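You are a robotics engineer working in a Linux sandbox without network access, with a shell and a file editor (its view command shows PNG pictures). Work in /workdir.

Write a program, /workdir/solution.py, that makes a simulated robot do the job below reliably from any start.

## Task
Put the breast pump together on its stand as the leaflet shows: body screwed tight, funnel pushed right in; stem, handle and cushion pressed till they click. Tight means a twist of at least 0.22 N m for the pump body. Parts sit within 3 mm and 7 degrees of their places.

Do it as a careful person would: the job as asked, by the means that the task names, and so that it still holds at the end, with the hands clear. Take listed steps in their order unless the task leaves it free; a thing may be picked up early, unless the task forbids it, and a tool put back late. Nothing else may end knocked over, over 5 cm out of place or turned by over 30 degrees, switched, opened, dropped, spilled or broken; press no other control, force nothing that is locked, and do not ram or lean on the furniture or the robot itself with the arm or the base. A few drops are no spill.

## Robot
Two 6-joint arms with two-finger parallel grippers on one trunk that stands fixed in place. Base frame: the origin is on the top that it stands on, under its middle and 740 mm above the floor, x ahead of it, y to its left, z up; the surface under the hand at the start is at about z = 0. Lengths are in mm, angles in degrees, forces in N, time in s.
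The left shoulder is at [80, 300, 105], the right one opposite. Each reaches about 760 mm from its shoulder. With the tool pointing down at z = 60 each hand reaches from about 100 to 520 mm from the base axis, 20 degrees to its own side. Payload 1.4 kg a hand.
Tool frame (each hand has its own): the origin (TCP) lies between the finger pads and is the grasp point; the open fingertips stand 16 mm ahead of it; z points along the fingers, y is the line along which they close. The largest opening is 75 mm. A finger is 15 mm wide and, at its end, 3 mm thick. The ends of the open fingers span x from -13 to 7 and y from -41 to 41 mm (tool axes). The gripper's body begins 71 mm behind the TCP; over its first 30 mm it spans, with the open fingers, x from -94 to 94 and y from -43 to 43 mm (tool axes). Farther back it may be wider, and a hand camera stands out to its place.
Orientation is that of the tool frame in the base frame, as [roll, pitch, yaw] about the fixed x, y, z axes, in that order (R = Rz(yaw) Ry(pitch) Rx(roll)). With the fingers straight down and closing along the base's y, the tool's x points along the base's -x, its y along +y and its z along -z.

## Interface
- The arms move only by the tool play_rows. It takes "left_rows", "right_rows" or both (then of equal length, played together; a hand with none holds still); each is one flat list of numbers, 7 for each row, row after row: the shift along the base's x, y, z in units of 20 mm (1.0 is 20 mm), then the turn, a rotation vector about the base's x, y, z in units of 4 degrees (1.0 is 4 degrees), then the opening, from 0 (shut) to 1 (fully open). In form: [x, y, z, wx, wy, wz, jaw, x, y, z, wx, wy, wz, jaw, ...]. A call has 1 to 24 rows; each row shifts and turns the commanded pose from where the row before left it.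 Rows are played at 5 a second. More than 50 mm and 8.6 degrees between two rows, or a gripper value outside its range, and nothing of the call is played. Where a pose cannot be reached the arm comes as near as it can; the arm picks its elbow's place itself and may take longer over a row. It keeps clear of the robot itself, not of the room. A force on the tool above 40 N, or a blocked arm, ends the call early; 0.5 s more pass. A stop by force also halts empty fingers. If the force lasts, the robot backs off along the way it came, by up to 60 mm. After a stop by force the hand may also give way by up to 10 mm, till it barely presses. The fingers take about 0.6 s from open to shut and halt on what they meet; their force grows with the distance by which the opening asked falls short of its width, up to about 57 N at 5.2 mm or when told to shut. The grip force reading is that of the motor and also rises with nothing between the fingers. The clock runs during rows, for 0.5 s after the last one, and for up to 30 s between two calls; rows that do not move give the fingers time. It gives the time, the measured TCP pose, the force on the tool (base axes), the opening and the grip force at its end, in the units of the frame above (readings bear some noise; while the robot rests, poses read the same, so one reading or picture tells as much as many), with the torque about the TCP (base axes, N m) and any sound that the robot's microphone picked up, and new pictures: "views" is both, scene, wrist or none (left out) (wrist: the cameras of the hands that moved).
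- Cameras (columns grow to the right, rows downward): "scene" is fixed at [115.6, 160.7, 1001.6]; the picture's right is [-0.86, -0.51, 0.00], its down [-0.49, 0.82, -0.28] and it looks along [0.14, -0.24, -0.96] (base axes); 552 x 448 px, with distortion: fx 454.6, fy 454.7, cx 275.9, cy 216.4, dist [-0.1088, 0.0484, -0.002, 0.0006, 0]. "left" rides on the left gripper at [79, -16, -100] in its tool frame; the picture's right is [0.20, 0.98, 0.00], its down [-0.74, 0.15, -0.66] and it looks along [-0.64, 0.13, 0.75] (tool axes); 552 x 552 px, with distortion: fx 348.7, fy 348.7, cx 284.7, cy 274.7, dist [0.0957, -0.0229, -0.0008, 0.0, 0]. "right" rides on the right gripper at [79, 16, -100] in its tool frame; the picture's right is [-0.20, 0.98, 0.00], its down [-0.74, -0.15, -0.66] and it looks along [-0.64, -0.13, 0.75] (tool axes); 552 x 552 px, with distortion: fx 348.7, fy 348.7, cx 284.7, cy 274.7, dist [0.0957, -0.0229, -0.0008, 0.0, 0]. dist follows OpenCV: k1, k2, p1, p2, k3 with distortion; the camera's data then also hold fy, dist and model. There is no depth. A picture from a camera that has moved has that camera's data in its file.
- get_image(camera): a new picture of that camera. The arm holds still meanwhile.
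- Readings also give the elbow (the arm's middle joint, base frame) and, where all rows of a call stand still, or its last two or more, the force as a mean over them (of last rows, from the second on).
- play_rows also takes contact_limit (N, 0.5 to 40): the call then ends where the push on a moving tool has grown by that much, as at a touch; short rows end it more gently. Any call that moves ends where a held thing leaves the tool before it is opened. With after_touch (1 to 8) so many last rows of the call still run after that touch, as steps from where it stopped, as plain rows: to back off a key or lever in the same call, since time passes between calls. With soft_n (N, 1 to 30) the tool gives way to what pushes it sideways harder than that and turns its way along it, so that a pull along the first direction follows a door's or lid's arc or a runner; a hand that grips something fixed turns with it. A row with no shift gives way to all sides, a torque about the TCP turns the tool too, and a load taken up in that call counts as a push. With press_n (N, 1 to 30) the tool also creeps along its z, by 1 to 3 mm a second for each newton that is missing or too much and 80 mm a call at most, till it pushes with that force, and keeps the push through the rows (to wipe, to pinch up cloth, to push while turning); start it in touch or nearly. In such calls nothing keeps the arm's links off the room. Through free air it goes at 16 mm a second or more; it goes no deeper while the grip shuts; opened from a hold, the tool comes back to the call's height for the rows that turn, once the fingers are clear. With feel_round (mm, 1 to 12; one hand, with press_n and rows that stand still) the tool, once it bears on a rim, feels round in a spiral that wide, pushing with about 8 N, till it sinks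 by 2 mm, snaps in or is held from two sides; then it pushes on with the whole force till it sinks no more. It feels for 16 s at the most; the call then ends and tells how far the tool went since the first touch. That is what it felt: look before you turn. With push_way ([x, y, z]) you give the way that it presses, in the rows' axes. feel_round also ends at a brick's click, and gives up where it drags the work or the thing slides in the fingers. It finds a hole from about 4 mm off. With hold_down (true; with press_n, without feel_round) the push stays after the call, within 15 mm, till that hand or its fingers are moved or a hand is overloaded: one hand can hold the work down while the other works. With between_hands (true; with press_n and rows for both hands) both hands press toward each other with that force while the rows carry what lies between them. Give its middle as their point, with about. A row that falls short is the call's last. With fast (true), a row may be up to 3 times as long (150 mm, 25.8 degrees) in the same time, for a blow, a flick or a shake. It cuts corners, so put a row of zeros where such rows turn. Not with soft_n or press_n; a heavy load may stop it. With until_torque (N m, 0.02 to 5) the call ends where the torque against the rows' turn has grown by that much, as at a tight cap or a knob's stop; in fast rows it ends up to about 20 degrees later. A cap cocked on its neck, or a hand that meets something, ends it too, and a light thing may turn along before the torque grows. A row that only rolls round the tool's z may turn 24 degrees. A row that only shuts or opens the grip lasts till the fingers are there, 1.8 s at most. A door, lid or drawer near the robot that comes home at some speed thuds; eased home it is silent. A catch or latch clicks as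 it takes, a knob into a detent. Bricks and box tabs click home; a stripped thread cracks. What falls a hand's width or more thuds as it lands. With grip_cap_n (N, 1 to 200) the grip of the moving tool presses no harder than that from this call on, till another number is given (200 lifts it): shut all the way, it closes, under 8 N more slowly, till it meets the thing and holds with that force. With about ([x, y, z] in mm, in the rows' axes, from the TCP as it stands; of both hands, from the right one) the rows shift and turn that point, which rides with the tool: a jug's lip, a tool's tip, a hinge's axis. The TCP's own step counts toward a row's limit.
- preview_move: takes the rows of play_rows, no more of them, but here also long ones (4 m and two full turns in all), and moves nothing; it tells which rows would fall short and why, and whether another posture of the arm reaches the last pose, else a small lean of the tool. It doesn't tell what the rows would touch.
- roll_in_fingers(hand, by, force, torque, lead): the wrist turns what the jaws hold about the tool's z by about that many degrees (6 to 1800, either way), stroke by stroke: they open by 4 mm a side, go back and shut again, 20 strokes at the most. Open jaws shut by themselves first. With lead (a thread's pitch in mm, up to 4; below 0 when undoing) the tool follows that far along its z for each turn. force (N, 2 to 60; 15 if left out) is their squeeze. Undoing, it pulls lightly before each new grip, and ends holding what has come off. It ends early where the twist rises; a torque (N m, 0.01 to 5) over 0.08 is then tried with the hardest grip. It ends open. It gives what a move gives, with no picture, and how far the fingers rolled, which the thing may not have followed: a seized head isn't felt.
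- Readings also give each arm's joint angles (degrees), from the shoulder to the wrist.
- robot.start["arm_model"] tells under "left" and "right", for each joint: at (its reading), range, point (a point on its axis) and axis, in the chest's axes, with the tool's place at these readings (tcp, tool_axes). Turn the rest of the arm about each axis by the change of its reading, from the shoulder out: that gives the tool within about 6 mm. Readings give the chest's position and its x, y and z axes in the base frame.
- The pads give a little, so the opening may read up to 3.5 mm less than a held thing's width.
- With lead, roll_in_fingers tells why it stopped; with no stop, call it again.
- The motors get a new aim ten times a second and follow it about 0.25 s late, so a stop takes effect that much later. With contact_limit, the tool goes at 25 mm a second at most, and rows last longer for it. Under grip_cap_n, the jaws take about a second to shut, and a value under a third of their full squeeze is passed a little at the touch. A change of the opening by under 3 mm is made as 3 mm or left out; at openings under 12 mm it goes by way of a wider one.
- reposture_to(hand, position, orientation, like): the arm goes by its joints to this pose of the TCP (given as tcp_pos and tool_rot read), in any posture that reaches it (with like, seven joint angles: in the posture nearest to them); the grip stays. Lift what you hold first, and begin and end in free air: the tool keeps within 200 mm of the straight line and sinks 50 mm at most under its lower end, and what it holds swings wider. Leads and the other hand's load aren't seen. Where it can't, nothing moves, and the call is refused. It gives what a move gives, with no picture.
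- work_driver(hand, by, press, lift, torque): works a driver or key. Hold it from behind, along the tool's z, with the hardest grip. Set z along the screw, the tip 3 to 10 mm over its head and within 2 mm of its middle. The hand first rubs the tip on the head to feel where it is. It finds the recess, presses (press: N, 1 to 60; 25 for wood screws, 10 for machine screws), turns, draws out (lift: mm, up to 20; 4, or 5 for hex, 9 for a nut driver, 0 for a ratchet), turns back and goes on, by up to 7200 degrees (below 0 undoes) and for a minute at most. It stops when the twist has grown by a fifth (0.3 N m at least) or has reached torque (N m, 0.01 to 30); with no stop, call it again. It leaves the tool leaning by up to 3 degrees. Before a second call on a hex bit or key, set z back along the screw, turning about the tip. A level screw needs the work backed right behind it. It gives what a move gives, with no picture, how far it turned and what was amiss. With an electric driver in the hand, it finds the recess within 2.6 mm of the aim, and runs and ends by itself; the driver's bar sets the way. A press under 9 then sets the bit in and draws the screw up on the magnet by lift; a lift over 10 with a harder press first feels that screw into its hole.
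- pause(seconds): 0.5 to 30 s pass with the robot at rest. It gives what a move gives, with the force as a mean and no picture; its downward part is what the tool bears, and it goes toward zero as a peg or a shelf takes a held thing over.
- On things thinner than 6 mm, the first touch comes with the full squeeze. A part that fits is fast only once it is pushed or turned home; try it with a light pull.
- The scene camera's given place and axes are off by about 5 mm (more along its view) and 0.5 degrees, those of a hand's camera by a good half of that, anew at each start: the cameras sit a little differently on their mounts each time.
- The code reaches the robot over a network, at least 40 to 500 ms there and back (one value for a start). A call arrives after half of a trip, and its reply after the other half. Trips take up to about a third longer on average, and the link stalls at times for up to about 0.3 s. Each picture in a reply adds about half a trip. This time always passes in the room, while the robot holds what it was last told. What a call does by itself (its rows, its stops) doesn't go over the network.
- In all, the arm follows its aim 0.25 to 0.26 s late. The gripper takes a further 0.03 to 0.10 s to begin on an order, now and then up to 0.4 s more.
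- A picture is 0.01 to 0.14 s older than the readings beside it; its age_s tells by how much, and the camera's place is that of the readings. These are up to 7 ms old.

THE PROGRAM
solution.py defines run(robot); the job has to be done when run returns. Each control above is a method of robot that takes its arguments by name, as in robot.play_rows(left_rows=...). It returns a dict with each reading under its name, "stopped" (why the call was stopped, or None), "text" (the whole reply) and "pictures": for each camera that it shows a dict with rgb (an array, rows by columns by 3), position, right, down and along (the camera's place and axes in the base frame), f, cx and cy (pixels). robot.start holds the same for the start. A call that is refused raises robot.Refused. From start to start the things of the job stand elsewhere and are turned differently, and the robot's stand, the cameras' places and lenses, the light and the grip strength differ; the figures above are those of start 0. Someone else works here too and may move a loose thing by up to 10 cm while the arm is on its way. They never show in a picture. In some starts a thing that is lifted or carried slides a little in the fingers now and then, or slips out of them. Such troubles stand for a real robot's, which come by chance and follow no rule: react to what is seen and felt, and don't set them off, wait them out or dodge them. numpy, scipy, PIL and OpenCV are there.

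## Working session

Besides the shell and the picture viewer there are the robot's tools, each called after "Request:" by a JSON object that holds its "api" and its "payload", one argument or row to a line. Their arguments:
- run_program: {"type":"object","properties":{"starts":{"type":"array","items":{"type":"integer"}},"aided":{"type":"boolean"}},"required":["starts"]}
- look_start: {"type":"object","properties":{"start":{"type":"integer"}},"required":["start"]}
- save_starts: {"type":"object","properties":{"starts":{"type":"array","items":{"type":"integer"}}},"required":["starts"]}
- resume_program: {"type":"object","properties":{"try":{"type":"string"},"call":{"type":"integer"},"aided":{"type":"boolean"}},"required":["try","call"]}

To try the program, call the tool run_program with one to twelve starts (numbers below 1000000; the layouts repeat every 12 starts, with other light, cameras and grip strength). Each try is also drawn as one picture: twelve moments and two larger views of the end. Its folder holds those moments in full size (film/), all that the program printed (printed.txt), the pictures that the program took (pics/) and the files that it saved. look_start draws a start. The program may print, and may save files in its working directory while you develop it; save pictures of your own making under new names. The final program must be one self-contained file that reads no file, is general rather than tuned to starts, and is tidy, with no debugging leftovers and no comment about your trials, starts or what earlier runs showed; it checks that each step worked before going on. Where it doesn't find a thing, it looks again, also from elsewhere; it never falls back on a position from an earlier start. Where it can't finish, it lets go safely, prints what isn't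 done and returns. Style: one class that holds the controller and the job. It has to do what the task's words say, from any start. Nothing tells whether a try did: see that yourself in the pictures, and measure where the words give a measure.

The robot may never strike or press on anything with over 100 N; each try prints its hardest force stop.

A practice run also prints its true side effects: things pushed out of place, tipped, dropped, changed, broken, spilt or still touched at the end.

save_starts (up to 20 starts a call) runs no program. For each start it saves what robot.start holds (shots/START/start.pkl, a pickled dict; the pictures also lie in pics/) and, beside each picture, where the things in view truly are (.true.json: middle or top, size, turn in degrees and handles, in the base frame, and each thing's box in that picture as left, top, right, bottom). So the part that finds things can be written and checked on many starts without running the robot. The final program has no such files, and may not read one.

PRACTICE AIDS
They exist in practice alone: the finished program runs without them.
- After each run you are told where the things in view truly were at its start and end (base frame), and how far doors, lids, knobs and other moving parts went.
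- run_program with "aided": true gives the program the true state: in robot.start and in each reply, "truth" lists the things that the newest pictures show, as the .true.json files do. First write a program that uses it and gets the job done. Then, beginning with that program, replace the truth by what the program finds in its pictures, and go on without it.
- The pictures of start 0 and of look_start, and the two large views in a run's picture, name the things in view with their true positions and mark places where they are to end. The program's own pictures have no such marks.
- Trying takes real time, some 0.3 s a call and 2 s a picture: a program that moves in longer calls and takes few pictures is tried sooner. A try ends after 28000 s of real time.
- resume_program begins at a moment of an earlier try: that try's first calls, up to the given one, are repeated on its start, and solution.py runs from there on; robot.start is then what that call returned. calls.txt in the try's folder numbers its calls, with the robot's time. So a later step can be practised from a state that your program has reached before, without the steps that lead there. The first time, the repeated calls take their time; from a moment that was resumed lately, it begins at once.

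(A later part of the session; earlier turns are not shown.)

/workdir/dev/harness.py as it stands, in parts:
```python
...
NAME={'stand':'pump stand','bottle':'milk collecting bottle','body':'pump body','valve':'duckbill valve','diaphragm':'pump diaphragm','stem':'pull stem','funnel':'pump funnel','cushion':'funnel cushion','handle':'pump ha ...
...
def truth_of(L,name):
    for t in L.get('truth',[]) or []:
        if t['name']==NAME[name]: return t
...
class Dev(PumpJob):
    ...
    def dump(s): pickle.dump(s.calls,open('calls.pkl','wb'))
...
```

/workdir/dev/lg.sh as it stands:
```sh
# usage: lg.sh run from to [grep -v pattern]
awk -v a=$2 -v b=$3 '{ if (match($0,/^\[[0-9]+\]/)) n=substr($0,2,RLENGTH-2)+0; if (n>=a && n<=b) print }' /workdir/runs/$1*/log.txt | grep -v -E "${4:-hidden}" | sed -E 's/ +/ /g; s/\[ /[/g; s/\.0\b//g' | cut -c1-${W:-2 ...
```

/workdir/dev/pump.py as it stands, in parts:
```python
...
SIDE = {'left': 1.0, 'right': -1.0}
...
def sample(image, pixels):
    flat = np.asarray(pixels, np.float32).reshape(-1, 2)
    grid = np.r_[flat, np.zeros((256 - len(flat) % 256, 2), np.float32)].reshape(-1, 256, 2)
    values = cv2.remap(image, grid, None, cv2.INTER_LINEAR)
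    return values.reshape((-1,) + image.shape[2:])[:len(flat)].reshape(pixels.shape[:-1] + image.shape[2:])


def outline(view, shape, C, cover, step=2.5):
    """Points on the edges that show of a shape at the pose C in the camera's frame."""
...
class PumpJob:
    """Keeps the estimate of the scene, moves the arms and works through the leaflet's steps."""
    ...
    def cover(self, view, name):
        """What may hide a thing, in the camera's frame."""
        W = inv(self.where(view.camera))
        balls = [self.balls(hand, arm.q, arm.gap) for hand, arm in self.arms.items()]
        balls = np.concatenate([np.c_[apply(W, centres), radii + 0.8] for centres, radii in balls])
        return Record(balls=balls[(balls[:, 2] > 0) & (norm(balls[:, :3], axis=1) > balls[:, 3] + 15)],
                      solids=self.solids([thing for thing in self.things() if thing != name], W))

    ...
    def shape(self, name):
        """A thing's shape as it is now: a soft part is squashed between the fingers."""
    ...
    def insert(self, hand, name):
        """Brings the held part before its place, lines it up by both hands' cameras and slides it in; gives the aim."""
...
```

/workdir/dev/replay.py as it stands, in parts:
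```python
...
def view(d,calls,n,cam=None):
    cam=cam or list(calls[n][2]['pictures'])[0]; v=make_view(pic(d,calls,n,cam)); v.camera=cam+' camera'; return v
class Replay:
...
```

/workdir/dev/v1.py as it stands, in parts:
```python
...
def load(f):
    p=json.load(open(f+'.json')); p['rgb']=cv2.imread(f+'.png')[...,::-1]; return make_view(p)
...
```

View /workdir/pics/m.png

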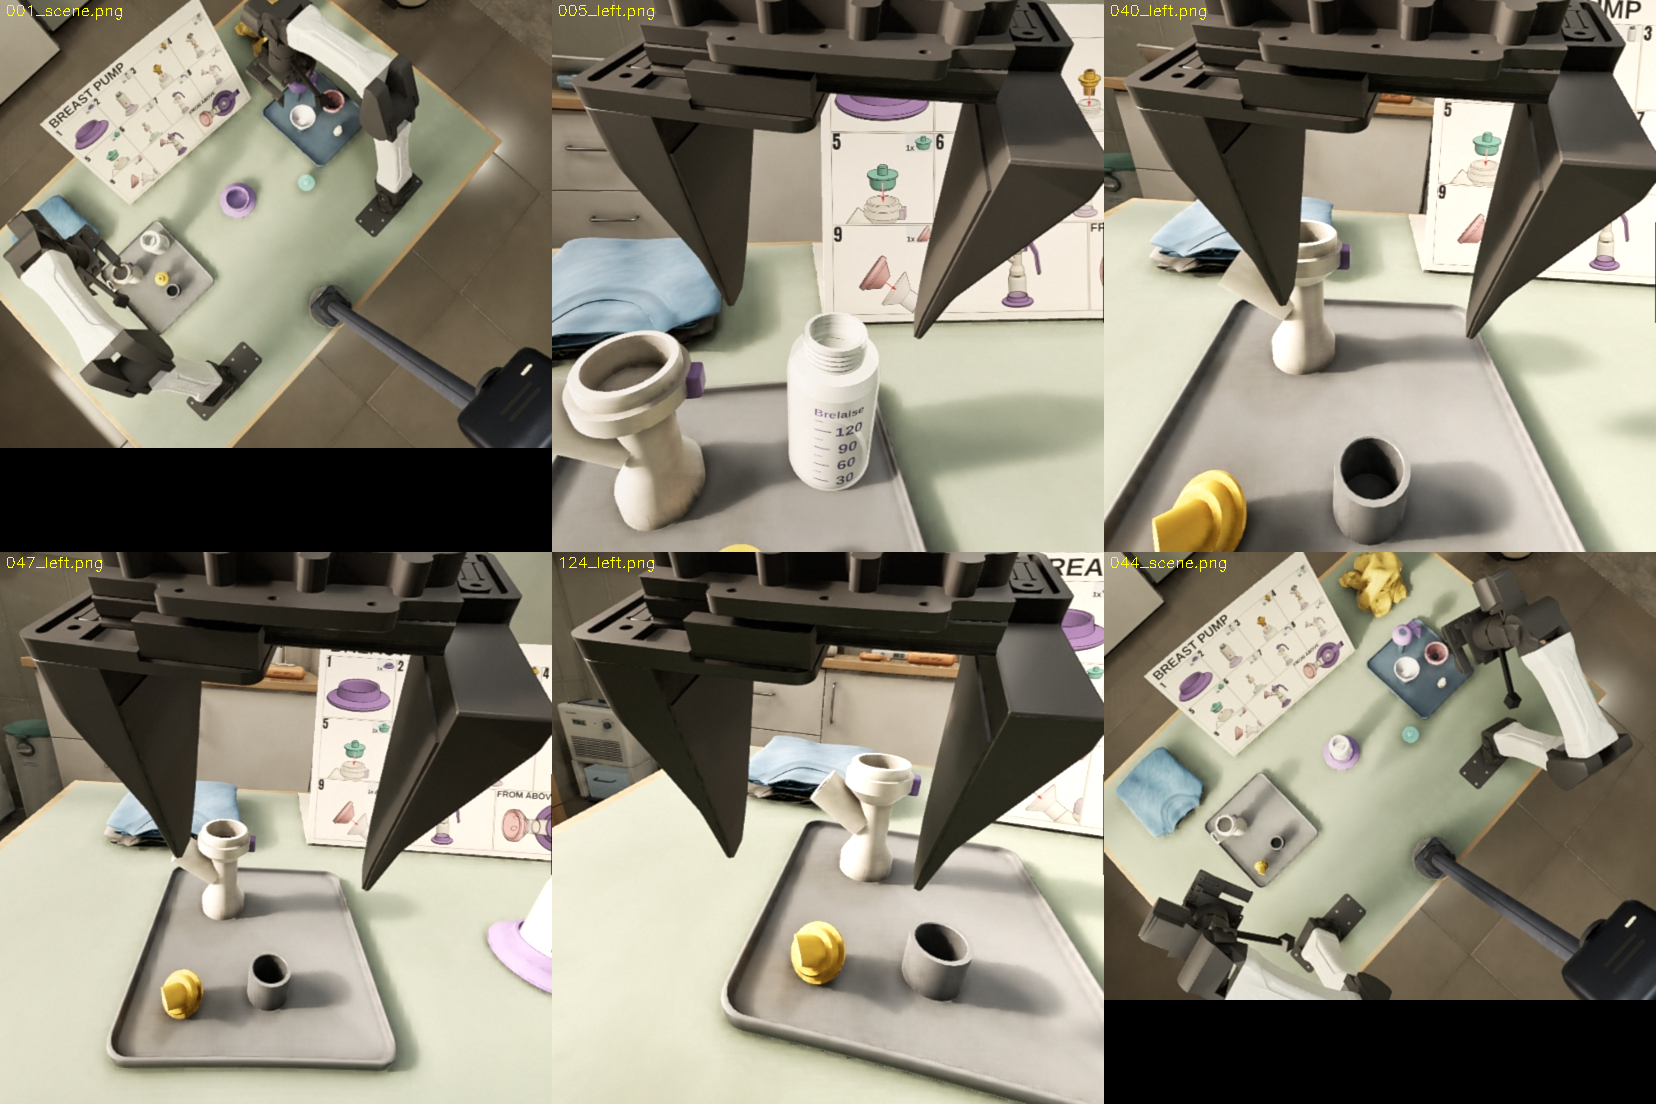

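```bash
cd /workdir; ls runs | tr '\n' ' '; echo; grep -H -E "TROUBLE.*(got away|slipped|lost|dropped|left the)|held thing left" runs/*/log.txt | sed -E 's/runs.//; s/.log.txt//; s/\[\(.*//' | cut -c1-150; cat > /tmp/a.py <<'E'
import sys,pickle,glob
sys.path.insert(0,'/workdir/dev')
from harness import *
seen=set()
for run in sorted(glob.glob('/workdir/runs/*')):
    try: C=pickle.load(open(run+'/calls.pkl','rb'))
    except Exception: continue
    st=run.split('start')[-1]; last={}
    for n,(c,a,L) in enumerate(C):
        for name in NAME:
            t=truth_of(L,name)
            if not t: continue
            p=np.array(t['centre'],float)
            if name in last and norm(p-last[name][0])>15 and last[name][2]==0 and min(norm(np.array(L.get(h+'_tcp_pos',C[n-1][2].get(h+'_tcp_pos',[0,0,0])))-p) for h in SIDE)>90 and p[2]<70 and abs(p[2]-last[name][0][2])<12 and (st,name) not in seen:
                seen.add((st,name)); print(run.split('/')[-1],n,name,last[name][0],'->',p,'t',t['tilt'])
            moved_=name in last and (last[name][2] or norm(p-last[name][0])>15)
            last[name]=(p if name not in last or moved_ else last[name][0],t['tilt'],int(moved_))
E
python3 /tmp/a.py
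```

```text
002_start10 003_start0 004_start1 005_start0 006_start2 006_start8 006_start9 007_start0 008_start0 009_start0 010_start0 011_start0 012_start0 013_start0 014_start0 015_start0 016_start0 017_start0 018_start0 019_start0 020_start0 021_start0 022_start0 023_start0 024_start0 025_start0 026_start0 027_start11 027_start2 027_start6 028_start6 029_start6 030_start6 031_start12 031_start13 031_start14 031_start15 031_start16 031_start17 031_start19 031_start20 031_start21 031_start22 031_start23 032_start17 033_start17 034_start17 035_start20 036_start19 038_start25 038_start27 038_start29 038_start35 038_start42 039_start44 039_start45 039_start46 039_start47 039_start48 039_start49 039_start50 039_start51 039_start52 039_start53 039_start54 039_start55 040_start47 041_start0 042_start3 043_start47 044_start47 045_start56 045_start57 045_start58 045_start59 045_start60 045_start61 045_start62 045_start63 045_start64 045_start65 045_start66 045_start67 
027_start6:[479]   ! play_rows stopped in row 6 (left hand): the held thing left the tool; the commanded pose is now the measured one ['stops so far: 
027_start6:[482] TROUBLE the cushion has slipped out of the fingers 
028_start6:[481]   ! play_rows stopped in row 6 (left hand): the held thing left the tool; the commanded pose is now the measured one ['stopped in row
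039_start47:[468]   ! play_rows stopped in row 5 (right hand): the held thing left the tool; the commanded pose is now the measured one ['stopped in r
039_start47:[468] TROUBLE the cushion has slipped out of the fingers 
040_start47:[466]   ! play_rows stopped in row 8 (right hand): the held thing left the tool; the commanded pose is now the measured one ['stopped in r
040_start47:[466] TROUBLE the cushion has got away 
040_start47:[485]   ! play_rows stopped in row 4 (right hand): the held thing left the tool; the commanded pose is now the measured one ['stopped in r
040_start47:[561]   ! play_rows stopped in row 4 (left hand): the held thing left the tool; the commanded pose is now the measured one ['stopped in ro
043_start47:[460]   ! play_rows stopped in row 13 (right hand): the held thing left the tool; the commanded pose is now the measured one ['stopped in 
043_start47:[463] TROUBLE the cushion has got away 
043_start47:[474]   ! play_rows stopped in row 4 (right hand): the held thing left the tool; the commanded pose is now the measured one ['stopped in r
045_start57:[429]   ! play_rows stopped in row 13 (right hand): the held thing left the tool; the commanded pose is now the measured one ['stopped in 
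045_start57:[432] TROUBLE the cushion has got away 
045_start58:[479]   ! play_rows stopped in row 10 (right hand): the held thing left the tool; the commanded pose is now the measured one ['stopped in 
045_start58:[482] TROUBLE the cushion has got away 
045_start58:[494]   ! play_rows stopped in row 10 (right hand): the held thing left the tool; the commanded pose is now the measured one ['stopped in 
045_start58:[497] TROUBLE the cushion has got away 
045_start59:[276]   ! play_rows stopped in row 4 (left hand): the held thing left the tool; the commanded pose is now the measured one ['stopped in ro
045_start59:[448]   ! play_rows stopped in row 9 (right hand): the held thing left the tool; the commanded pose is now the measured one ['stopped in r
045_start59:[451] TROUBLE the cushion has got away 
045_start59:[468]   ! play_rows stopped in row 9 (right hand): the held thing left the tool; the commanded pose is now the measured one ['stopped in r
045_start59:[471] TROUBLE the cushion has got away 
045_start59:[483]   ! play_rows stopped in row 13 (right hand): the held thing left the tool; the commanded pose is now the measured one ['stopped in 
045_start59:[486] TROUBLE the cushion has got away 
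045_start62:[416]   ! play_rows stopped in row 10 (right hand): the held thing left the tool; the commanded pose is now the measured one ['stopped in 
045_start62:[419] TROUBLE the cushion has got away 
045_start62:[430]   ! play_rows stopped in row 9 (right hand): the held thing left the tool; the commanded pose is now the measured one ['stopped in r
045_start62:[433] TROUBLE the cushion has got away 
045_start62:[444]   ! play_rows stopped in row 9 (right hand): the held thing left the tool; the commanded pose is now the measured one ['stopped in r
045_start62:[447] TROUBLE the cushion has got away 
045_start63:[460]   ! play_rows stopped in row 9 (right hand): the held thing left the tool; the commanded pose is now the measured one ['stopped in r
045_start63:[463] TROUBLE the cushion has got away 
045_start66:[470]   ! play_rows stopped in row 13 (left hand): the held thing left the tool; the commanded pose is now the measured one ['stopped in r
045_start67:[472] TROUBLE the handle has got away 
010_start0 95 bottle [407. -47.  53.] -> [393. -46.  60.] t 17
027_start6 5 bottle [305. 430.  52.] -> [250. 441.  52.] t 0
031_start12 314 stand [407. -47.  12.] -> [406. -31.  12.] t 0
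031_start13 354 stand [341. -38.  12.] -> [340. -19.  12.] t 0
031_start14 408 stand [357. -36.  12.] -> [356. -21.  12.] t 0
031_start15 395 stand [223. -57.  12.] -> [221. -42.  12.] t 0
031_start16 641 stand [298. 152.  12.] -> [300. 167.  12.] t 0
031_start21 270 stand [313. -48.  12.] -> [347.  -2.  12.] t 0
031_start23 17 stand [415. 212.  12.] -> [434. 237.  12.] t 0
039_start46 10 bottle [394. 379.  52.] -> [334. 424.  52.] t 0
039_start47 268 diaphragm [218. -12.  15.] -> [143. -39.  15.] t 0
039_start50 33 valve [254. 161.  19.] -> [267.  76.  15.] t 76
039_start52 37 valve [219. 373.  23.] -> [270. 377.  15.] t 57
039_start53 183 stand [390. -48.  12.] -> [378. -65.  12.] t 0
045_start61 32 valve [335. 228.  23.] -> [281. 298.  21.] t 133
045_start63 281 diaphragm [ 234. -170.   15.] -> [ 158. -129.   15.] t 0
045_start64 405 funnel [317. -90.  39.] -> [ 283. -289.   40.] t 9
045_start64 405 cushion [ 296. -191.   19.] -> [ 198. -347.   19.] t 0
045_start64 405 blue tray [ 308. -142.   53.] -> [ 242. -322.   53.] t 0
```

```bash
cd /workdir; sed -n 28,42p runs/045_start61/calls.txt | cut -c1-150; ls dev; cat dev/s2.py; W=170 sh dev/lg.sh 045_start59 270 282 | head -20
```

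```text
28 44.8 s get_image
29 45.5 s get_image
30 45.9 s get_image
31 49.9 s play_rows
32 53.8 s play_rows
33 54.1 s get_image
34 58.4 s play_rows
35 60.9 s play_rows
36 61.2 s get_image
37 67.2 s play_rows
38 67.5 s get_image
39 69.1 s get_image
40 75.7 s play_rows
41 81.2 s play_rows
42 82.7 s play_rows
__pycache__
aims.py
base.py
build.sh
calls.py
cl.py
col.py
crop.py
crop2.py
ed.py
exp.py
fake.py
fits.py
fric.py
full.py
gather.py
harness.py
hv.py
job.py
k1.py
k2.py
kin.py
leaf.py
lg.sh
m1.py
m2.py
m3.py
m4.py
m5.py
m6.py
m7.py
mont.py
mp.py
obs.pkl
param.py
plot.py
pump.py
refit.py
replay.py
res.sh
s1.py
s2.py
sag.py
shapefit.py
shapes.py
slid.py
src_old1
stiff.py
strokes.py
sum.sh
t1.py
tr.py
v1.py
vis.py
import sys; sys.path.insert(0,'/workdir/dev')
from col import *
ims=[]
class S(PumpJob):
    def note(s,*a): pass
    def note_find(s,view,name,fits): s.fits=fits
for n in sys.argv[2:]:
    k=sys.argv[1].replace('_',' ')
    r=R(n); s=S(r); th=things(n)
    v=make_view(r.start['pictures']['scene']); v.camera='scene camera'; white_balance(v,apply(inv(s.where(v.camera)),TABLE[np.abs(TABLE[:,1])<450]))
    v.bare=s.bare(v)
    T=truepose(th[k],k); at=ATTITUDES[k][0][0]
    f=s.imagined().try_pose(v,k,None,T,scatter(at.spread))
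    W=inv(s.where(v.camera)); mid=apply(at.pose,SKINS[k].mean(0)); radius=0.3*np.sort(np.ptp(SKINS[k],axis=0))[1]
    spots=coloured_spots(v,k,W,(TABLE + (200, 0, 0) if k == 'leaflet' else TABLE)+UP*mid[2],radius)
    print(n,'true-seeded',round(f.quality,2),round(f.merit,2),f.shown,'spots',[int(norm(p[:2]-T[:2,3])) for p in spots],'guesses',[(round(float(a),2),int(norm(G[:2,3]-T[:2,3])),int(wrap(4*heading((inv(T)@G)[:3,0]))/4)) for a,G in s.guesses(v,k,at)])
    im=v.rgb.copy(); L=(likeness(v,k)*255).astype(np.uint8)
    l=outline(v,SHAPES[k],f.pose,s.cover(v,k),step=6)
    lo=np.maximum(l.pixels.min(0)-30,0).astype(int); hi=(l.pixels.max(0)+30).astype(int)
    a=cv2.resize(im[lo[1]:hi[1],lo[0]:hi[0]],None,fx=2,fy=2,interpolation=cv2.INTER_CUBIC)
    for p in ((l.pixels-lo+.5)*2-.5).round().astype(int):
        if p[1]<a.shape[0] and p[0]<a.shape[1]: a[p[1],p[0]]=(255,0,0)
    ims+= [a,cv2.resize(np.dstack([L]*3)[lo[1]:hi[1],lo[0]:hi[0]],None,fx=2,fy=2)]
tile(ims,'/workdir/pics/m.png',1700)
[270] left diaphragm q0.65 s0.99 sur2 [0. 0.6 -1.4 -0.8 1. 0.9] d144 r-1.5 e[-0.3 -3.9 1.4] t0
[276] ! play_rows stopped in row 4 (left hand): the held thing left the tool; the commanded pose is now the measured one ['stopped in row 4 (left hand): the held thing le
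[277] gap 9.7
[279] left diaphragm q0.57 s0.81 sur6 [0.9 0.3 2.2 1. -1.2 0.9] d140 r1 e[1.9 0.3 2.1] t1
[281] left body q0.51 s0.85 sur4 [0. -0.1 1.1 1.3 -0.2 0.1] d186 r0.4 e[0.7 -1.2 -1.1] t0
[281] left diaphragm q0.47 s0.83 sur1 [0.4 0.1 0.3 0.2 -0.8 -0.3] d140 r0.9 e[1.8 3.7 -2.1] t0
[281] left diaphragm q0.55 s0.80 sur1 [-1.1 -0.3 0.7 2.3 -3.5 -1.6] d140 r4.2 e[1.8 3.7 -2.1] t0
```

```bash
cd /workdir; cat dev/replay.py | head -40; cat dev/fake.py; cat dev/ed.py dev/build.sh; cat dev/s1.py
```

```text
from harness import *
import glob
def rundir(r): return glob.glob(f'/workdir/runs/{r}*')[0]
def load(r):
    d=rundir(r); calls=pickle.load(open(d+'/calls.pkl','rb'))
    return d,calls
def pic(d,calls,n,cam=None):
    P=calls[n][2]['pictures']; cam=cam or list(P)[0]; p=dict(P[cam])
    k=sum(1 for c in calls[1:n+1] if c[0]!='get_image'); fs=sorted(glob.glob(f'{d}/pics/*_{cam}*.png')); i=sum(1 for c in calls[:n] if cam in c[2].get('pictures',{}))
    p['rgb']=cv2.imread(fs[i])[...,::-1].copy(); return p
def view(d,calls,n,cam=None):
    cam=cam or list(calls[n][2]['pictures'])[0]; v=make_view(pic(d,calls,n,cam)); v.camera=cam+' camera'; return v
class Replay:
    class Refused(Exception): pass
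    def __init__(s,r):
        s.d,s.calls=load(r); s.n=0; s.start=s.get(0)
    def get(s,n):
        L=dict(s.calls[n][2]); L['pictures']={c:pic(s.d,s.calls,n,c) for c in L.get('pictures',{})}; return L
    def __getattr__(s,name):
        def f(**a):
            s.n+=1
            if s.n>=len(s.calls) or s.calls[s.n][0]!=name: raise KeyboardInterrupt(f'diverged at {s.n}')
            return s.get(s.n)
        return f
BARE=Record(balls=np.zeros((0,4)),solids=[])
import sys,json,os; sys.path.insert(0,'/workdir/dev')
from job import *
class Fake:
    class Refused(Exception): pass
    def __init__(s,n):
        s.start=pickle.load(open(f'/workdir/shots/{n}/start.pkl','rb')); s.L={k:v for k,v in s.start.items()}; s.rows=0
        th={}
        for c in('left','right','scene'):
            for t in json.load(open(f'/workdir/shots/{n}/pics/000_{c}.true.json'))['things']: th[t['name']]=t
        s.start['truth']=s.L['truth']=list(th.values()); s.L.update(text='',stopped=None)
        s.T={h:shift(s.start[h+'_tcp_pos']) for h in SIDE}
        for h in SIDE: s.T[h][:3,:3]=Rotation.from_euler('xyz',s.start[h+'_tool_rot'],degrees=True).as_matrix()
    def get_image(s,camera): return s.L
    def play_rows(s,**a):
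        for h in SIDE:
            if h+'_rows' in a:
                for r in np.reshape(a[h+'_rows'],(-1,7)):
                    assert norm(r[:3])<2.5 and norm(r[3:6])<2.15
                    s.T[h][:3,3]+=20*r[:3]; s.T[h][:3,:3]=Rotation.from_rotvec(4*r[3:6],degrees=True).as_matrix()@s.T[h][:3,:3]; s.rows+=1
                s.L[h+'_finger_gap']=max(r[6]*75,s.job.width.get(h,0))
                s.L[h+'_tcp_pos']=s.T[h][:3,3].copy(); s.L[h+'_tool_rot']=Rotation.from_matrix(s.T[h][:3,:3]).as_euler('xyz',degrees=True)
        return dict(s.L)
class Kin(Job):
    width={}; total=0
    def say(s,*a):
        if a[0] in('GRASP','TURN','TWIST','TROUBLE') or 'Traceback' in str(a[0]): print(*a,file=s.out)
    def ck(s,*a): pass
    def calibrate_mount(s,*a): pass
    def look(s,c,*names): s.n+=1; s.pics=getattr(s,'pics',0)+1; return [True]*len(names)
    def grasp(s,name,grip,h): s.width[grip.hand]=grip.width; super().grasp(name,grip,h)
    def set_opening(s,h,o,**k):
        if o>0: s.width[h]=0
        super().set_opening(h,o,**k)
    def bearing(s,h,T,way,f): return s.solve(h,T)
    def press(s,h,T,way,forces): s.heard='snap'*(max(forces)>8); s.n+=len(forces)
    def tighten(s):
        n=s.n; super().tighten(); return s.n>n
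    def is_home(s,name):
        s.nodes[name].local=PARTS[name].seat@rise(6*(name=='body'))@rz(heading((inv(PARTS[name].seat)@s.nodes[name].local)[:3,0])); return True
    def examine(s,h,name): s.go_to_see(h,s.middle(name),200)
    def show(s): pass
    def glance(s):
        if not s.nodes['stand'].known: s.seed()
if __name__=='__main__':
    os.makedirs('/tmp/fake',exist_ok=True); os.chdir('/tmp/fake')
    for n in sys.argv[1:]:
        r=Fake(n); s=r.job=Kin(r); s.out=open(f'/tmp/fake/{n}.txt','w',buffering=1); t=time.process_time()
        try: s.run()
        except (Exception,KeyboardInterrupt) as e: s.say(traceback.format_exc())
        print(n,'calls',s.n,'pics',s.pics,'rows',r.rows,'cpu',round(time.process_time()-t),getattr(s,'done',[])[-1:])
c,d,e,f,g=['/workdir/src/'+x for x in('c_things.py','d_pictures.py','e_core.py','f_search.py','g_job.py')]
def sub(f,a,b):
    s=open(f).read(); assert s.count(a)==1,(f,a,s.count(a)); open(f,'w').write(s.replace(a,b))
def span(f,a,b,new):
    s=open(f).read(); i=s.index(a); j=s.index(b,i+1) if b else len(s); open(f,'w').write(s[:i]+new+s[j:])
cd /workdir/src && cat [a-z]_*.py > /workdir/dev/pump.py
import sys; sys.path.insert(0,'/workdir/dev')
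from col import *
class S(PumpJob):
    def note(s,*a): s.o.append(str(a[2]).replace(' ',''))
    def note_find(s,view,name,fits):
        t=s.th.get(name); cam=s.where(view.camera)
        if not t: s.o.append(f'{name[:6]} unlisted {max([f.merit for f in fits],default=0):.2f}'); return
        e=np.array([norm(apply(cam@f.pose,MID[name])[:2]-t['centre'][:2]) for f in fits]); m=np.array([f.merit for f in fits]); ok=e<(40 if name in('leaflet',*TRAYS) else 28)
        s.o.append(f"{name[:4]} {m[ok].max(initial=0)*100:.0f}/{m[~ok].max(initial=0)*100:.0f}")
for n in sys.argv[1:] or sorted(os.listdir('shots'),key=int):
    r=R(n); s=S(r); s.th=things(n); s.o=[]; t=time.process_time()
    v=make_view(r.start['pictures']['scene']); v.camera='scene camera'; s.search(v)
    for k in ('leaflet','blue tray','grey tray','stand','valve','diaphragm'):
        if k in s.things() and k in s.th:
            T=s.where(k); e=apply(T,MID[k])-s.th[k]['centre']; y=wrap(heading(T[:3,0])-s.th[k]['yaw'])*(k in('leaflet',*TRAYS))
            if norm(e)>28 or abs(y)>4: s.o.append(f'WRONG{e}{y:.0f}')
        elif k not in s.things(): s.o.append('NO-'+k[:4])
    print(n,*s.o,f'{time.process_time()-t:.0f}s',flush=True)
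    im=v.rgb.copy()
    for k in s.things():
        for p in outline(v,SHAPES[k],s.relative(k,v.camera)[0],s.cover(v,k)).pixels.round().astype(int): im[p[1],p[0]]=(255,0,0)
    cv2.imwrite(f'/tmp/s_{n}.png',im[...,::-1])
```

```bash
cd /workdir; cat > /tmp/gl.py <<'E'
import sys; sys.path.insert(0,'/workdir/dev')
from job import *
from replay import Replay
os.makedirs('/tmp/rp'+sys.argv[1],exist_ok=True); os.chdir('/tmp/rp'+sys.argv[1])
class G(Job):
    rows=[]
    def ck(s,*a): pass
    def fit(s,view,name):
        f=PumpJob.fit(s,view,name)
        if f is not None and f.quality>0:
            l=outline(view,s.shape(name),f.pose,s.cover(view,name))
            if not hasattr(view,'glare'): view.glare=cv2.erode((view.rgb.min(2)>240).astype(np.uint8),np.ones((5,5),np.uint8)).astype(np.float32)
            g=sample(view.glare,l.pixels)@l.weight/max(l.weight.sum(),1e-6)
            s.rows.append((s.n,view.camera[:5],name,f.quality,g,f.shown,f.surprise))
        return f
for r in sys.argv[2:]:
    G.rows=[]; R=Replay(r); s=G(R)
    try: s.run()
    except KeyboardInterrupt as e: print(e)
    pickle.dump(G.rows,open(f'/tmp/gl_{r}.pkl','wb'))
    for c in ('left ','right','scene'):
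        a=np.array([x[3:5] for x in G.rows if x[1]==c]); q2=a[:,0]/np.maximum(1-a[:,1],.65)
        print(r,c,len(a),'glare p50/p90 %.2f %.2f'%tuple(np.percentile(a[:,1],[50,90])),'q<.48: %d -> %d, q<.4: %d -> %d'%((a[:,0]<.48).sum(),(q2<.48).sum(),(a[:,0]<.4).sum(),(q2<.4).sum()),flush=True)
E
(python3 /tmp/gl.py a 045_start67 045_start56 045_start57 045_start60 > /tmp/gla.txt 2>&1 &  python3 /tmp/gl.py b 045_start62 045_start63 045_start65 045_start66 > /tmp/glb.txt 2>&1; wait); cat /tmp/gla.txt /tmp/glb.txt
```

```text
trouble: the handle is not home
trouble: the right arm cannot reach that far
trouble: the handle has got away
trouble: the handle is not where it was
trouble: the handle is nowhere to be seen
Stopped, since the handle is nowhere to be seen. Not done: handle in place, funnel in place, cushion in place, pump upright
045_start67 left  171 glare p50/p90 0.09 0.30 q<.48: 74 -> 3, q<.4: 10 -> 0
045_start67 right 90 glare p50/p90 0.00 0.00 q<.48: 5 -> 5, q<.4: 2 -> 2
045_start67 scene 115 glare p50/p90 0.00 0.00 q<.48: 4 -> 4, q<.4: 0 -> 0
045_start56 left  83 glare p50/p90 0.00 0.07 q<.48: 13 -> 12, q<.4: 4 -> 4
045_start56 right 131 glare p50/p90 0.00 0.00 q<.48: 10 -> 10, q<.4: 5 -> 5
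045_start56 scene 28 glare p50/p90 0.00 0.00 q<.48: 0 -> 0, q<.4: 0 -> 0
trouble: the cushion has got away
045_start57 left  126 glare p50/p90 0.00 0.00 q<.48: 40 -> 40, q<.4: 4 -> 4
045_start57 right 100 glare p50/p90 0.00 0.00 q<.48: 7 -> 7, q<.4: 2 -> 2
045_start57 scene 36 glare p50/p90 0.00 0.00 q<.48: 2 -> 2, q<.4: 0 -> 0
045_start60 left  89 glare p50/p90 0.00 0.09 q<.48: 10 -> 9, q<.4: 1 -> 1
045_start60 right 126 glare p50/p90 0.00 0.01 q<.48: 6 -> 6, q<.4: 2 -> 2
045_start60 scene 26 glare p50/p90 0.00 0.00 q<.48: 0 -> 0, q<.4: 0 -> 0
trouble: the cushion has got away
trouble: the cushion has got away
trouble: the cushion has got away
045_start62 left  90 glare p50/p90 0.00 0.00 q<.48: 6 -> 6, q<.4: 0 -> 0
045_start62 right 117 glare p50/p90 0.00 0.00 q<.48: 8 -> 8, q<.4: 6 -> 6
045_start62 scene 48 glare p50/p90 0.00 0.00 q<.48: 1 -> 1, q<.4: 0 -> 0
trouble: the diaphragm is not where it was
trouble: the cushion has got away
045_start63 left  79 glare p50/p90 0.00 0.09 q<.48: 14 -> 12, q<.4: 0 -> 0
045_start63 right 135 glare p50/p90 0.00 0.00 q<.48: 8 -> 8, q<.4: 6 -> 6
045_start63 scene 32 glare p50/p90 0.00 0.00 q<.48: 0 -> 0, q<.4: 0 -> 0
045_start65 left  77 glare p50/p90 0.00 0.00 q<.48: 14 -> 14, q<.4: 0 -> 0
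045_start65 right 170 glare p50/p90 0.00 0.00 q<.48: 44 -> 44, q<.4: 1 -> 1
045_start65 scene 29 glare p50/p90 0.00 0.00 q<.48: 4 -> 4, q<.4: 1 -> 1
045_start66 left  139 glare p50/p90 0.00 0.00 q<.48: 1 -> 1, q<.4: 0 -> 0
045_start66 right 75 glare p50/p90 0.00 0.00 q<.48: 21 -> 21, q<.4: 0 -> 0
045_start66 scene 28 glare p50/p90 0.00 0.00 q<.48: 0 -> 0, q<.4: 0 -> 0
```

```bash
cd /workdir; cat /tmp/t.py; python3 /tmp/t.py 039; python3 /tmp/t.py 031; python3 /tmp/t.py 045; ls /tmp/src_* -d
```

```text
import pickle,re,glob,numpy as np,sys
np.set_printoptions(precision=1,suppress=True,linewidth=200)
for run in sorted(glob.glob(f'runs/{sys.argv[1]}_*')):
    L=open(run+'/log.txt').read().split('\n'); C=pickle.load(open(run+'/calls.pkl','rb'))
    for i in [k for k,l in enumerate(L) if 'GRASP cushion' in l]:
        hand=L[i].split()[3]; g=[l for l in L[i:i+14] if '    gap' in l]
        if not g: continue
        n=int(re.match(r'\[(\d+)\]',g[0]).group(1))
        seq=[f"{C[k][2][hand+'_finger_gap']}/{C[k][2][hand+'_finger_force']}" for k in range(n,min(n+6,len(C))) if C[k][0]=='play_rows']
        nxt=[l for l in L[i:i+30] if f'{hand} cushion q' in l and int(re.match(r'\[(\d+)\]',l).group(1))>n][:1]
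        t=[x for x in C[n+2][2].get('truth',[]) or [] if 'cushion' in x['name']]
        print(run[-2:],n,L[i].split('lean')[1],'z',C[n][2][hand+'_tcp_pos'][2],'F',np.array(C[n][2][hand+'_ft_force']),*seq,re.sub(r' +',' ',nxt[0].split('cushion')[1]) if nxt else '')
46 467  7  z 42.6 F [1.  0.3 0.3] 54.0/9.9 44.4/8.0 44.0/5.8 44.0/5.9  q0.64 s0.91 sur12 [-0.7 0.8 -0.5 -1.2 0.1 -3.8] d140 r3.3 e[-5.8 -8.3 3.9] t0
47 466  7  z 39.0 F [-0.9 -0.7 12.3] 55.0/9.0 54.8/8.2 42.0/0.0 15.0/0.0 75.0/0.1 
48 482  0  z 39.7 F [-0.1  0.6 -0.5] 54.4/7.0 45.6/5.9 44.8/4.1 44.8/3.7  q0.60 s0.91 sur27 [ 2. 0.3 -1.3 -1.8 -0.9 -3.9] d146 r2.0 e[2.1 2.4 7.1] t2
49 414  0  z 40.1 F [0.7 0.  0.4] 54.2/5.1 50.6/2.7 48.2/3.3 46.8/3.3  q0.68 s0.91 sur2 [ 0.9 0.6 0.7 -0.8 0.2 -0.9] d138 r0.5 e[-1. 1.7 2.6] t1
50 429  0  z 39.6 F [ 0.5  0.5 -0.1] 54.1/8.4 44.5/4.9 44.5/5.5 44.5/6.2  q0.65 s0.92 sur13 [ 0.1 0.4 1.1 -1.2 -0.6 -3.3] d149 r2.0 e[-3. -3.2 4.7] t1
51 489  0  z 41.3 F [-0.1 -0.3 -0.4] 55.6/8.1 45.9/5.5 46.0/5.5 45.9/5.8  q0.55 s0.90 sur11 [ 1.4 0.9 -2. -0.5 0.7 -3.2] d152 r2.7 e[-5.5 1. 3.1] t1
52 568  7  z 44.4 F [-0.5  0.2  0.3] 54.0/11.2 44.0/12.4 42.1/5.8 42.1/5.3  q0.71 s0.92 sur22 [-0.2 0.3 0.2 -0.5 -0.3 -5. ] d145 r3.7 e[-4.4 -2.2 7.5] t0
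54 472  21  z 47.9 F [ 0.1 -0.3 -0.1] 55.7/4.7 53.2/2.4 50.9/2.7 49.8/2.5 49.8/2.6 
55 449  7  z 40.7 F [ 0.4  0.1 -0.9] 54.0/6.5 50.9/4.2 49.0/2.9 48.3/3.1  q0.65 s0.92 sur3 [ 0.2 0.5 -0.5 -0.7 0.3 -1.7] d144 r1.6 e[-1.5 -1.8 0.8] t0
12 638  0  z 37.2 F [-0.7  1.   1.5] 54.0/7.2 51.7/2.8 49.8/3.3 49.8/2.8  q0.58 s0.93 sur3 [ 0.6 1. 0.4 -1.4 -0.2 -0.6] d139 r-0.1 e[-0.3 -0.8 1.5] t1
15 639  0  z 38.6 F [ 0.5 -0.4 -0.4] 55.4/7.6 46.9/6.6 42.5/7.0 42.5/6.4  q0.58 s0.89 sur16 [ 1.1 1.1 0. -0.5 0.9 -4. ] d142 r3.3 e[-2.3 -0.4 3.9] t1
16 985  7  z 41.4 F [-0.3 -0.3  0.2] 54.0/7.0 53.4/2.5 52.0/1.8 50.2/3.1  q0.67 s0.93 sur8 [-0.5 0.8 -0.8 -0.7 0.2 -3. ] d140 r2.6 e[-2.3 -1.1 2.1] t0
19 492  7  z 37.2 F [-0.5  0.2  0.7] 54.3/5.9 50.8/2.3 49.1/2.1 48.3/2.7  q0.66 s0.94 sur0 [-0.4 -0.2 0.5 0.2 -0.9 0.1] d146 r-0.6 e[-1. -1.4 0.5] t1
19 561  0  z 180.3 F [0.5 0.7 0. ] 50.8/3.4 43.2/6.0 43.2/6.3 43.2/6.6  q0.59 s0.89 sur4 [ 0.7 1.7 2.3 -0.5 -0.1 -1.5] d145 r1.1 e[1.4 0. 0.8] t57
23 623  14  z 39.8 F [0. 0. 1.] 53.9/11.1 44.7/4.2 44.7/4.5 44.7/4.8  q0.71 s0.92 sur4 [-0.8 0.3 -0. -0.5 -0.2 -2. ] d142 r1.3 e[-0.4 -1. 1.1] t0
56 423  0  z 41.8 F [ 0.1 -0.7  1.2] 54.0/7.0 50.6/1.8 49.4/2.4 49.4/1.9  q0.57 s0.92 sur3 [ 1.7 0.9 -0. -0.5 0.8 -1.1] d139 r1.0 e[-6.5 1.4 1.2] t1
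57 428  0  z 42.5 F [ 0.6  0.  -0.7] 54.2/6.1 46.6/0.1 46.6/0.0 0.0/42.9 0.0/42.9  q0.08 s0.92 sur1 [-0.9 -0.3 -0.9 -0.2 -0. 0. ] d142 r-0.0 e[-14. -9. 30.2] t48
57 443  28  z 40.1 F [-0.6 -0.1 -0.7] 51.2/3.0 49.6/2.6 49.6/2.6 49.6/2.7  q0.53 s0.91 sur3 [0.3 0.9 0.5 1. 0.5 0.1] d145 r-0.2 e[-5.6 -1.8 0.1] t48
58 478  7  z 42.8 F [0.1 0.1 0.2] 54.0/11.0 44.5/0.1 44.5/0.1 0.0/21.7 0.0/22.2  q0.10 s0.91 sur0 [ 1.3 0.7 -0.1 -0.4 0.9 0.3] d149 r0.1 e[-6. -1.2 33.5] t0
58 493  7  z 42.4 F [-0.9 -1.1  1.9] 54.0/9.6 44.0/0.1 44.0/0.1 0.0/28.4 0.0/28.2  q0.11 s0.92 sur0 [ 0.6 -1.2 -0.5 0.4 0.4 0.1] d149 r-0.0 e[-8.5 1.5 28.9] t26
58 516  14  z 47.5 F [-0.5 -0.7  1.4] 57.5/5.8 52.0/4.0 49.5/2.8 49.5/2.6  q0.66 s0.93 sur13 [ 2.7 -2. -1.8 3.3 2.8 -3.3] d149 r4.7 e[-4. -0.2 1.9] t25
59 447  0  z 41.9 F [-0.1  0.2  0.2] 54.1/3.8 45.5/0.1 45.5/0.2 0.0/0.0 0.0/0.0  q0.22 s0.93 sur18 [-4.1 2.5 1.1 -4. -4.8 -1.6] d151 r-1.3 e[-7.3 1.5 32.1] t0
59 467  0  z 42.2 F [-0.2  0.6  0.5] 55.0/4.7 44.0/0.0 44.0/0.1 0.0/33.6 0.0/33.5  q0.08 s0.89 sur1 [-0.5 -1.7 2. 1.2 -0.5 0.2] d150 r0.3 e[-12.3 -8.4 30. ] t24
59 482  14  z 44.0 F [3.8 0.7 2.9] 58.3/4.3 43.1/4.3 46.2/0.1 0.7/0.1 0.7/0.1  q0.07 s0.91 sur1 [-0. 0.6 -1.7 -0. -0.7 -0. ] d151 r0.1 e[ 8.9 4.1 33.7] t48
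60 438  0  z 40.8 F [ 1.5 -0.7  0.2] 54.0/7.2 50.8/1.5 47.2/3.5 47.2/2.8  q0.64 s0.90 sur8 [ 2.7 1.2 -0.3 -0.1 2.2 -2.5] d138 r2.7 e[-2.5 -0.9 3.8] t1
62 415  0  z 41.0 F [-0.6 -0.2  0.8] 54.1/10.6 44.6/0.1 44.6/0.0 0.0/21.9 0.0/21.7  q0.23 s0.93 sur33 [-3.4 1.4 0.4 -4.7 -5.1 -1.7] d142 r-1.8 e[-6.6 2.8 34.5] t0
62 429  0  z 42.5 F [-0.5  0.1  0.5] 54.1/8.8 44.6/0.1 44.6/0.2 0.0/17.1 0.0/16.9  q0.25 s0.92 sur45 [ 1.2 3.3 -3.1 -3.5 5.6 -2. ] d142 r-1.3 e[-8.4 1. 34. ] t0
62 443  0  z 42.7 F [1.7 0.  2.5] 54.1/9.0 44.6/0.0 44.6/0.1 0.0/17.5 0.0/17.7  q0.09 s0.90 sur0 [-0.2 -0. -0.3 -0.5 0.2 0. ] d142 r-0.3 e[ 3.7 8.4 29.9] t48
62 458  7  z 37.5 F [-0.3  0.7 -0.4] 49.8/5.3 46.5/2.9 46.2/3.0 46.2/3.3  q0.61 s0.91 sur2 [-1.2 2.5 -0.3 -0.7 -0.7 -0.3] d143 r0.3 e[-6. -0.4 -2.2] t48
63 459  7  z 42.5 F [ 0.6 -0.6  0.3] 55.4/7.9 46.5/0.0 46.5/0.0 0.0/39.9 0.0/39.9  q0.13 s0.91 sur2 [-1.8 1.8 0.8 -0.2 -0.9 0.3] d146 r-0.2 e[-15.9 15.6 29.3] t48
63 474  35  z 48.0 F [-1.4  1.5 -0.5] 50.7/3.9 46.8/3.2 46.5/3.8 46.5/3.6  q0.64 s0.94 sur0 [ 0.2 0. -0.7 0.4 0.3 0.2] d142 r0.3 e[-8.2 4.9 1.6] t48
65 434  0  z 41.8 F [-2.7  0.1 -0.6] 54.0/6.1 50.4/4.4 48.8/2.4 49.0/3.3  q0.63 s0.91 sur1 [ 0.7 0.7 0.1 -0.8 -0. 0.1] d142 r-0.4 e[-6. 1.9 0.8] t0
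66 469  21  z 47.6 F [ 0.9 -1.4  1.3] 54.0/10.4 44.5/3.7 44.5/3.9 44.5/4.1 44.5/4.1 
/tmp/src_039
/tmp/src_040
/tmp/src_045
```

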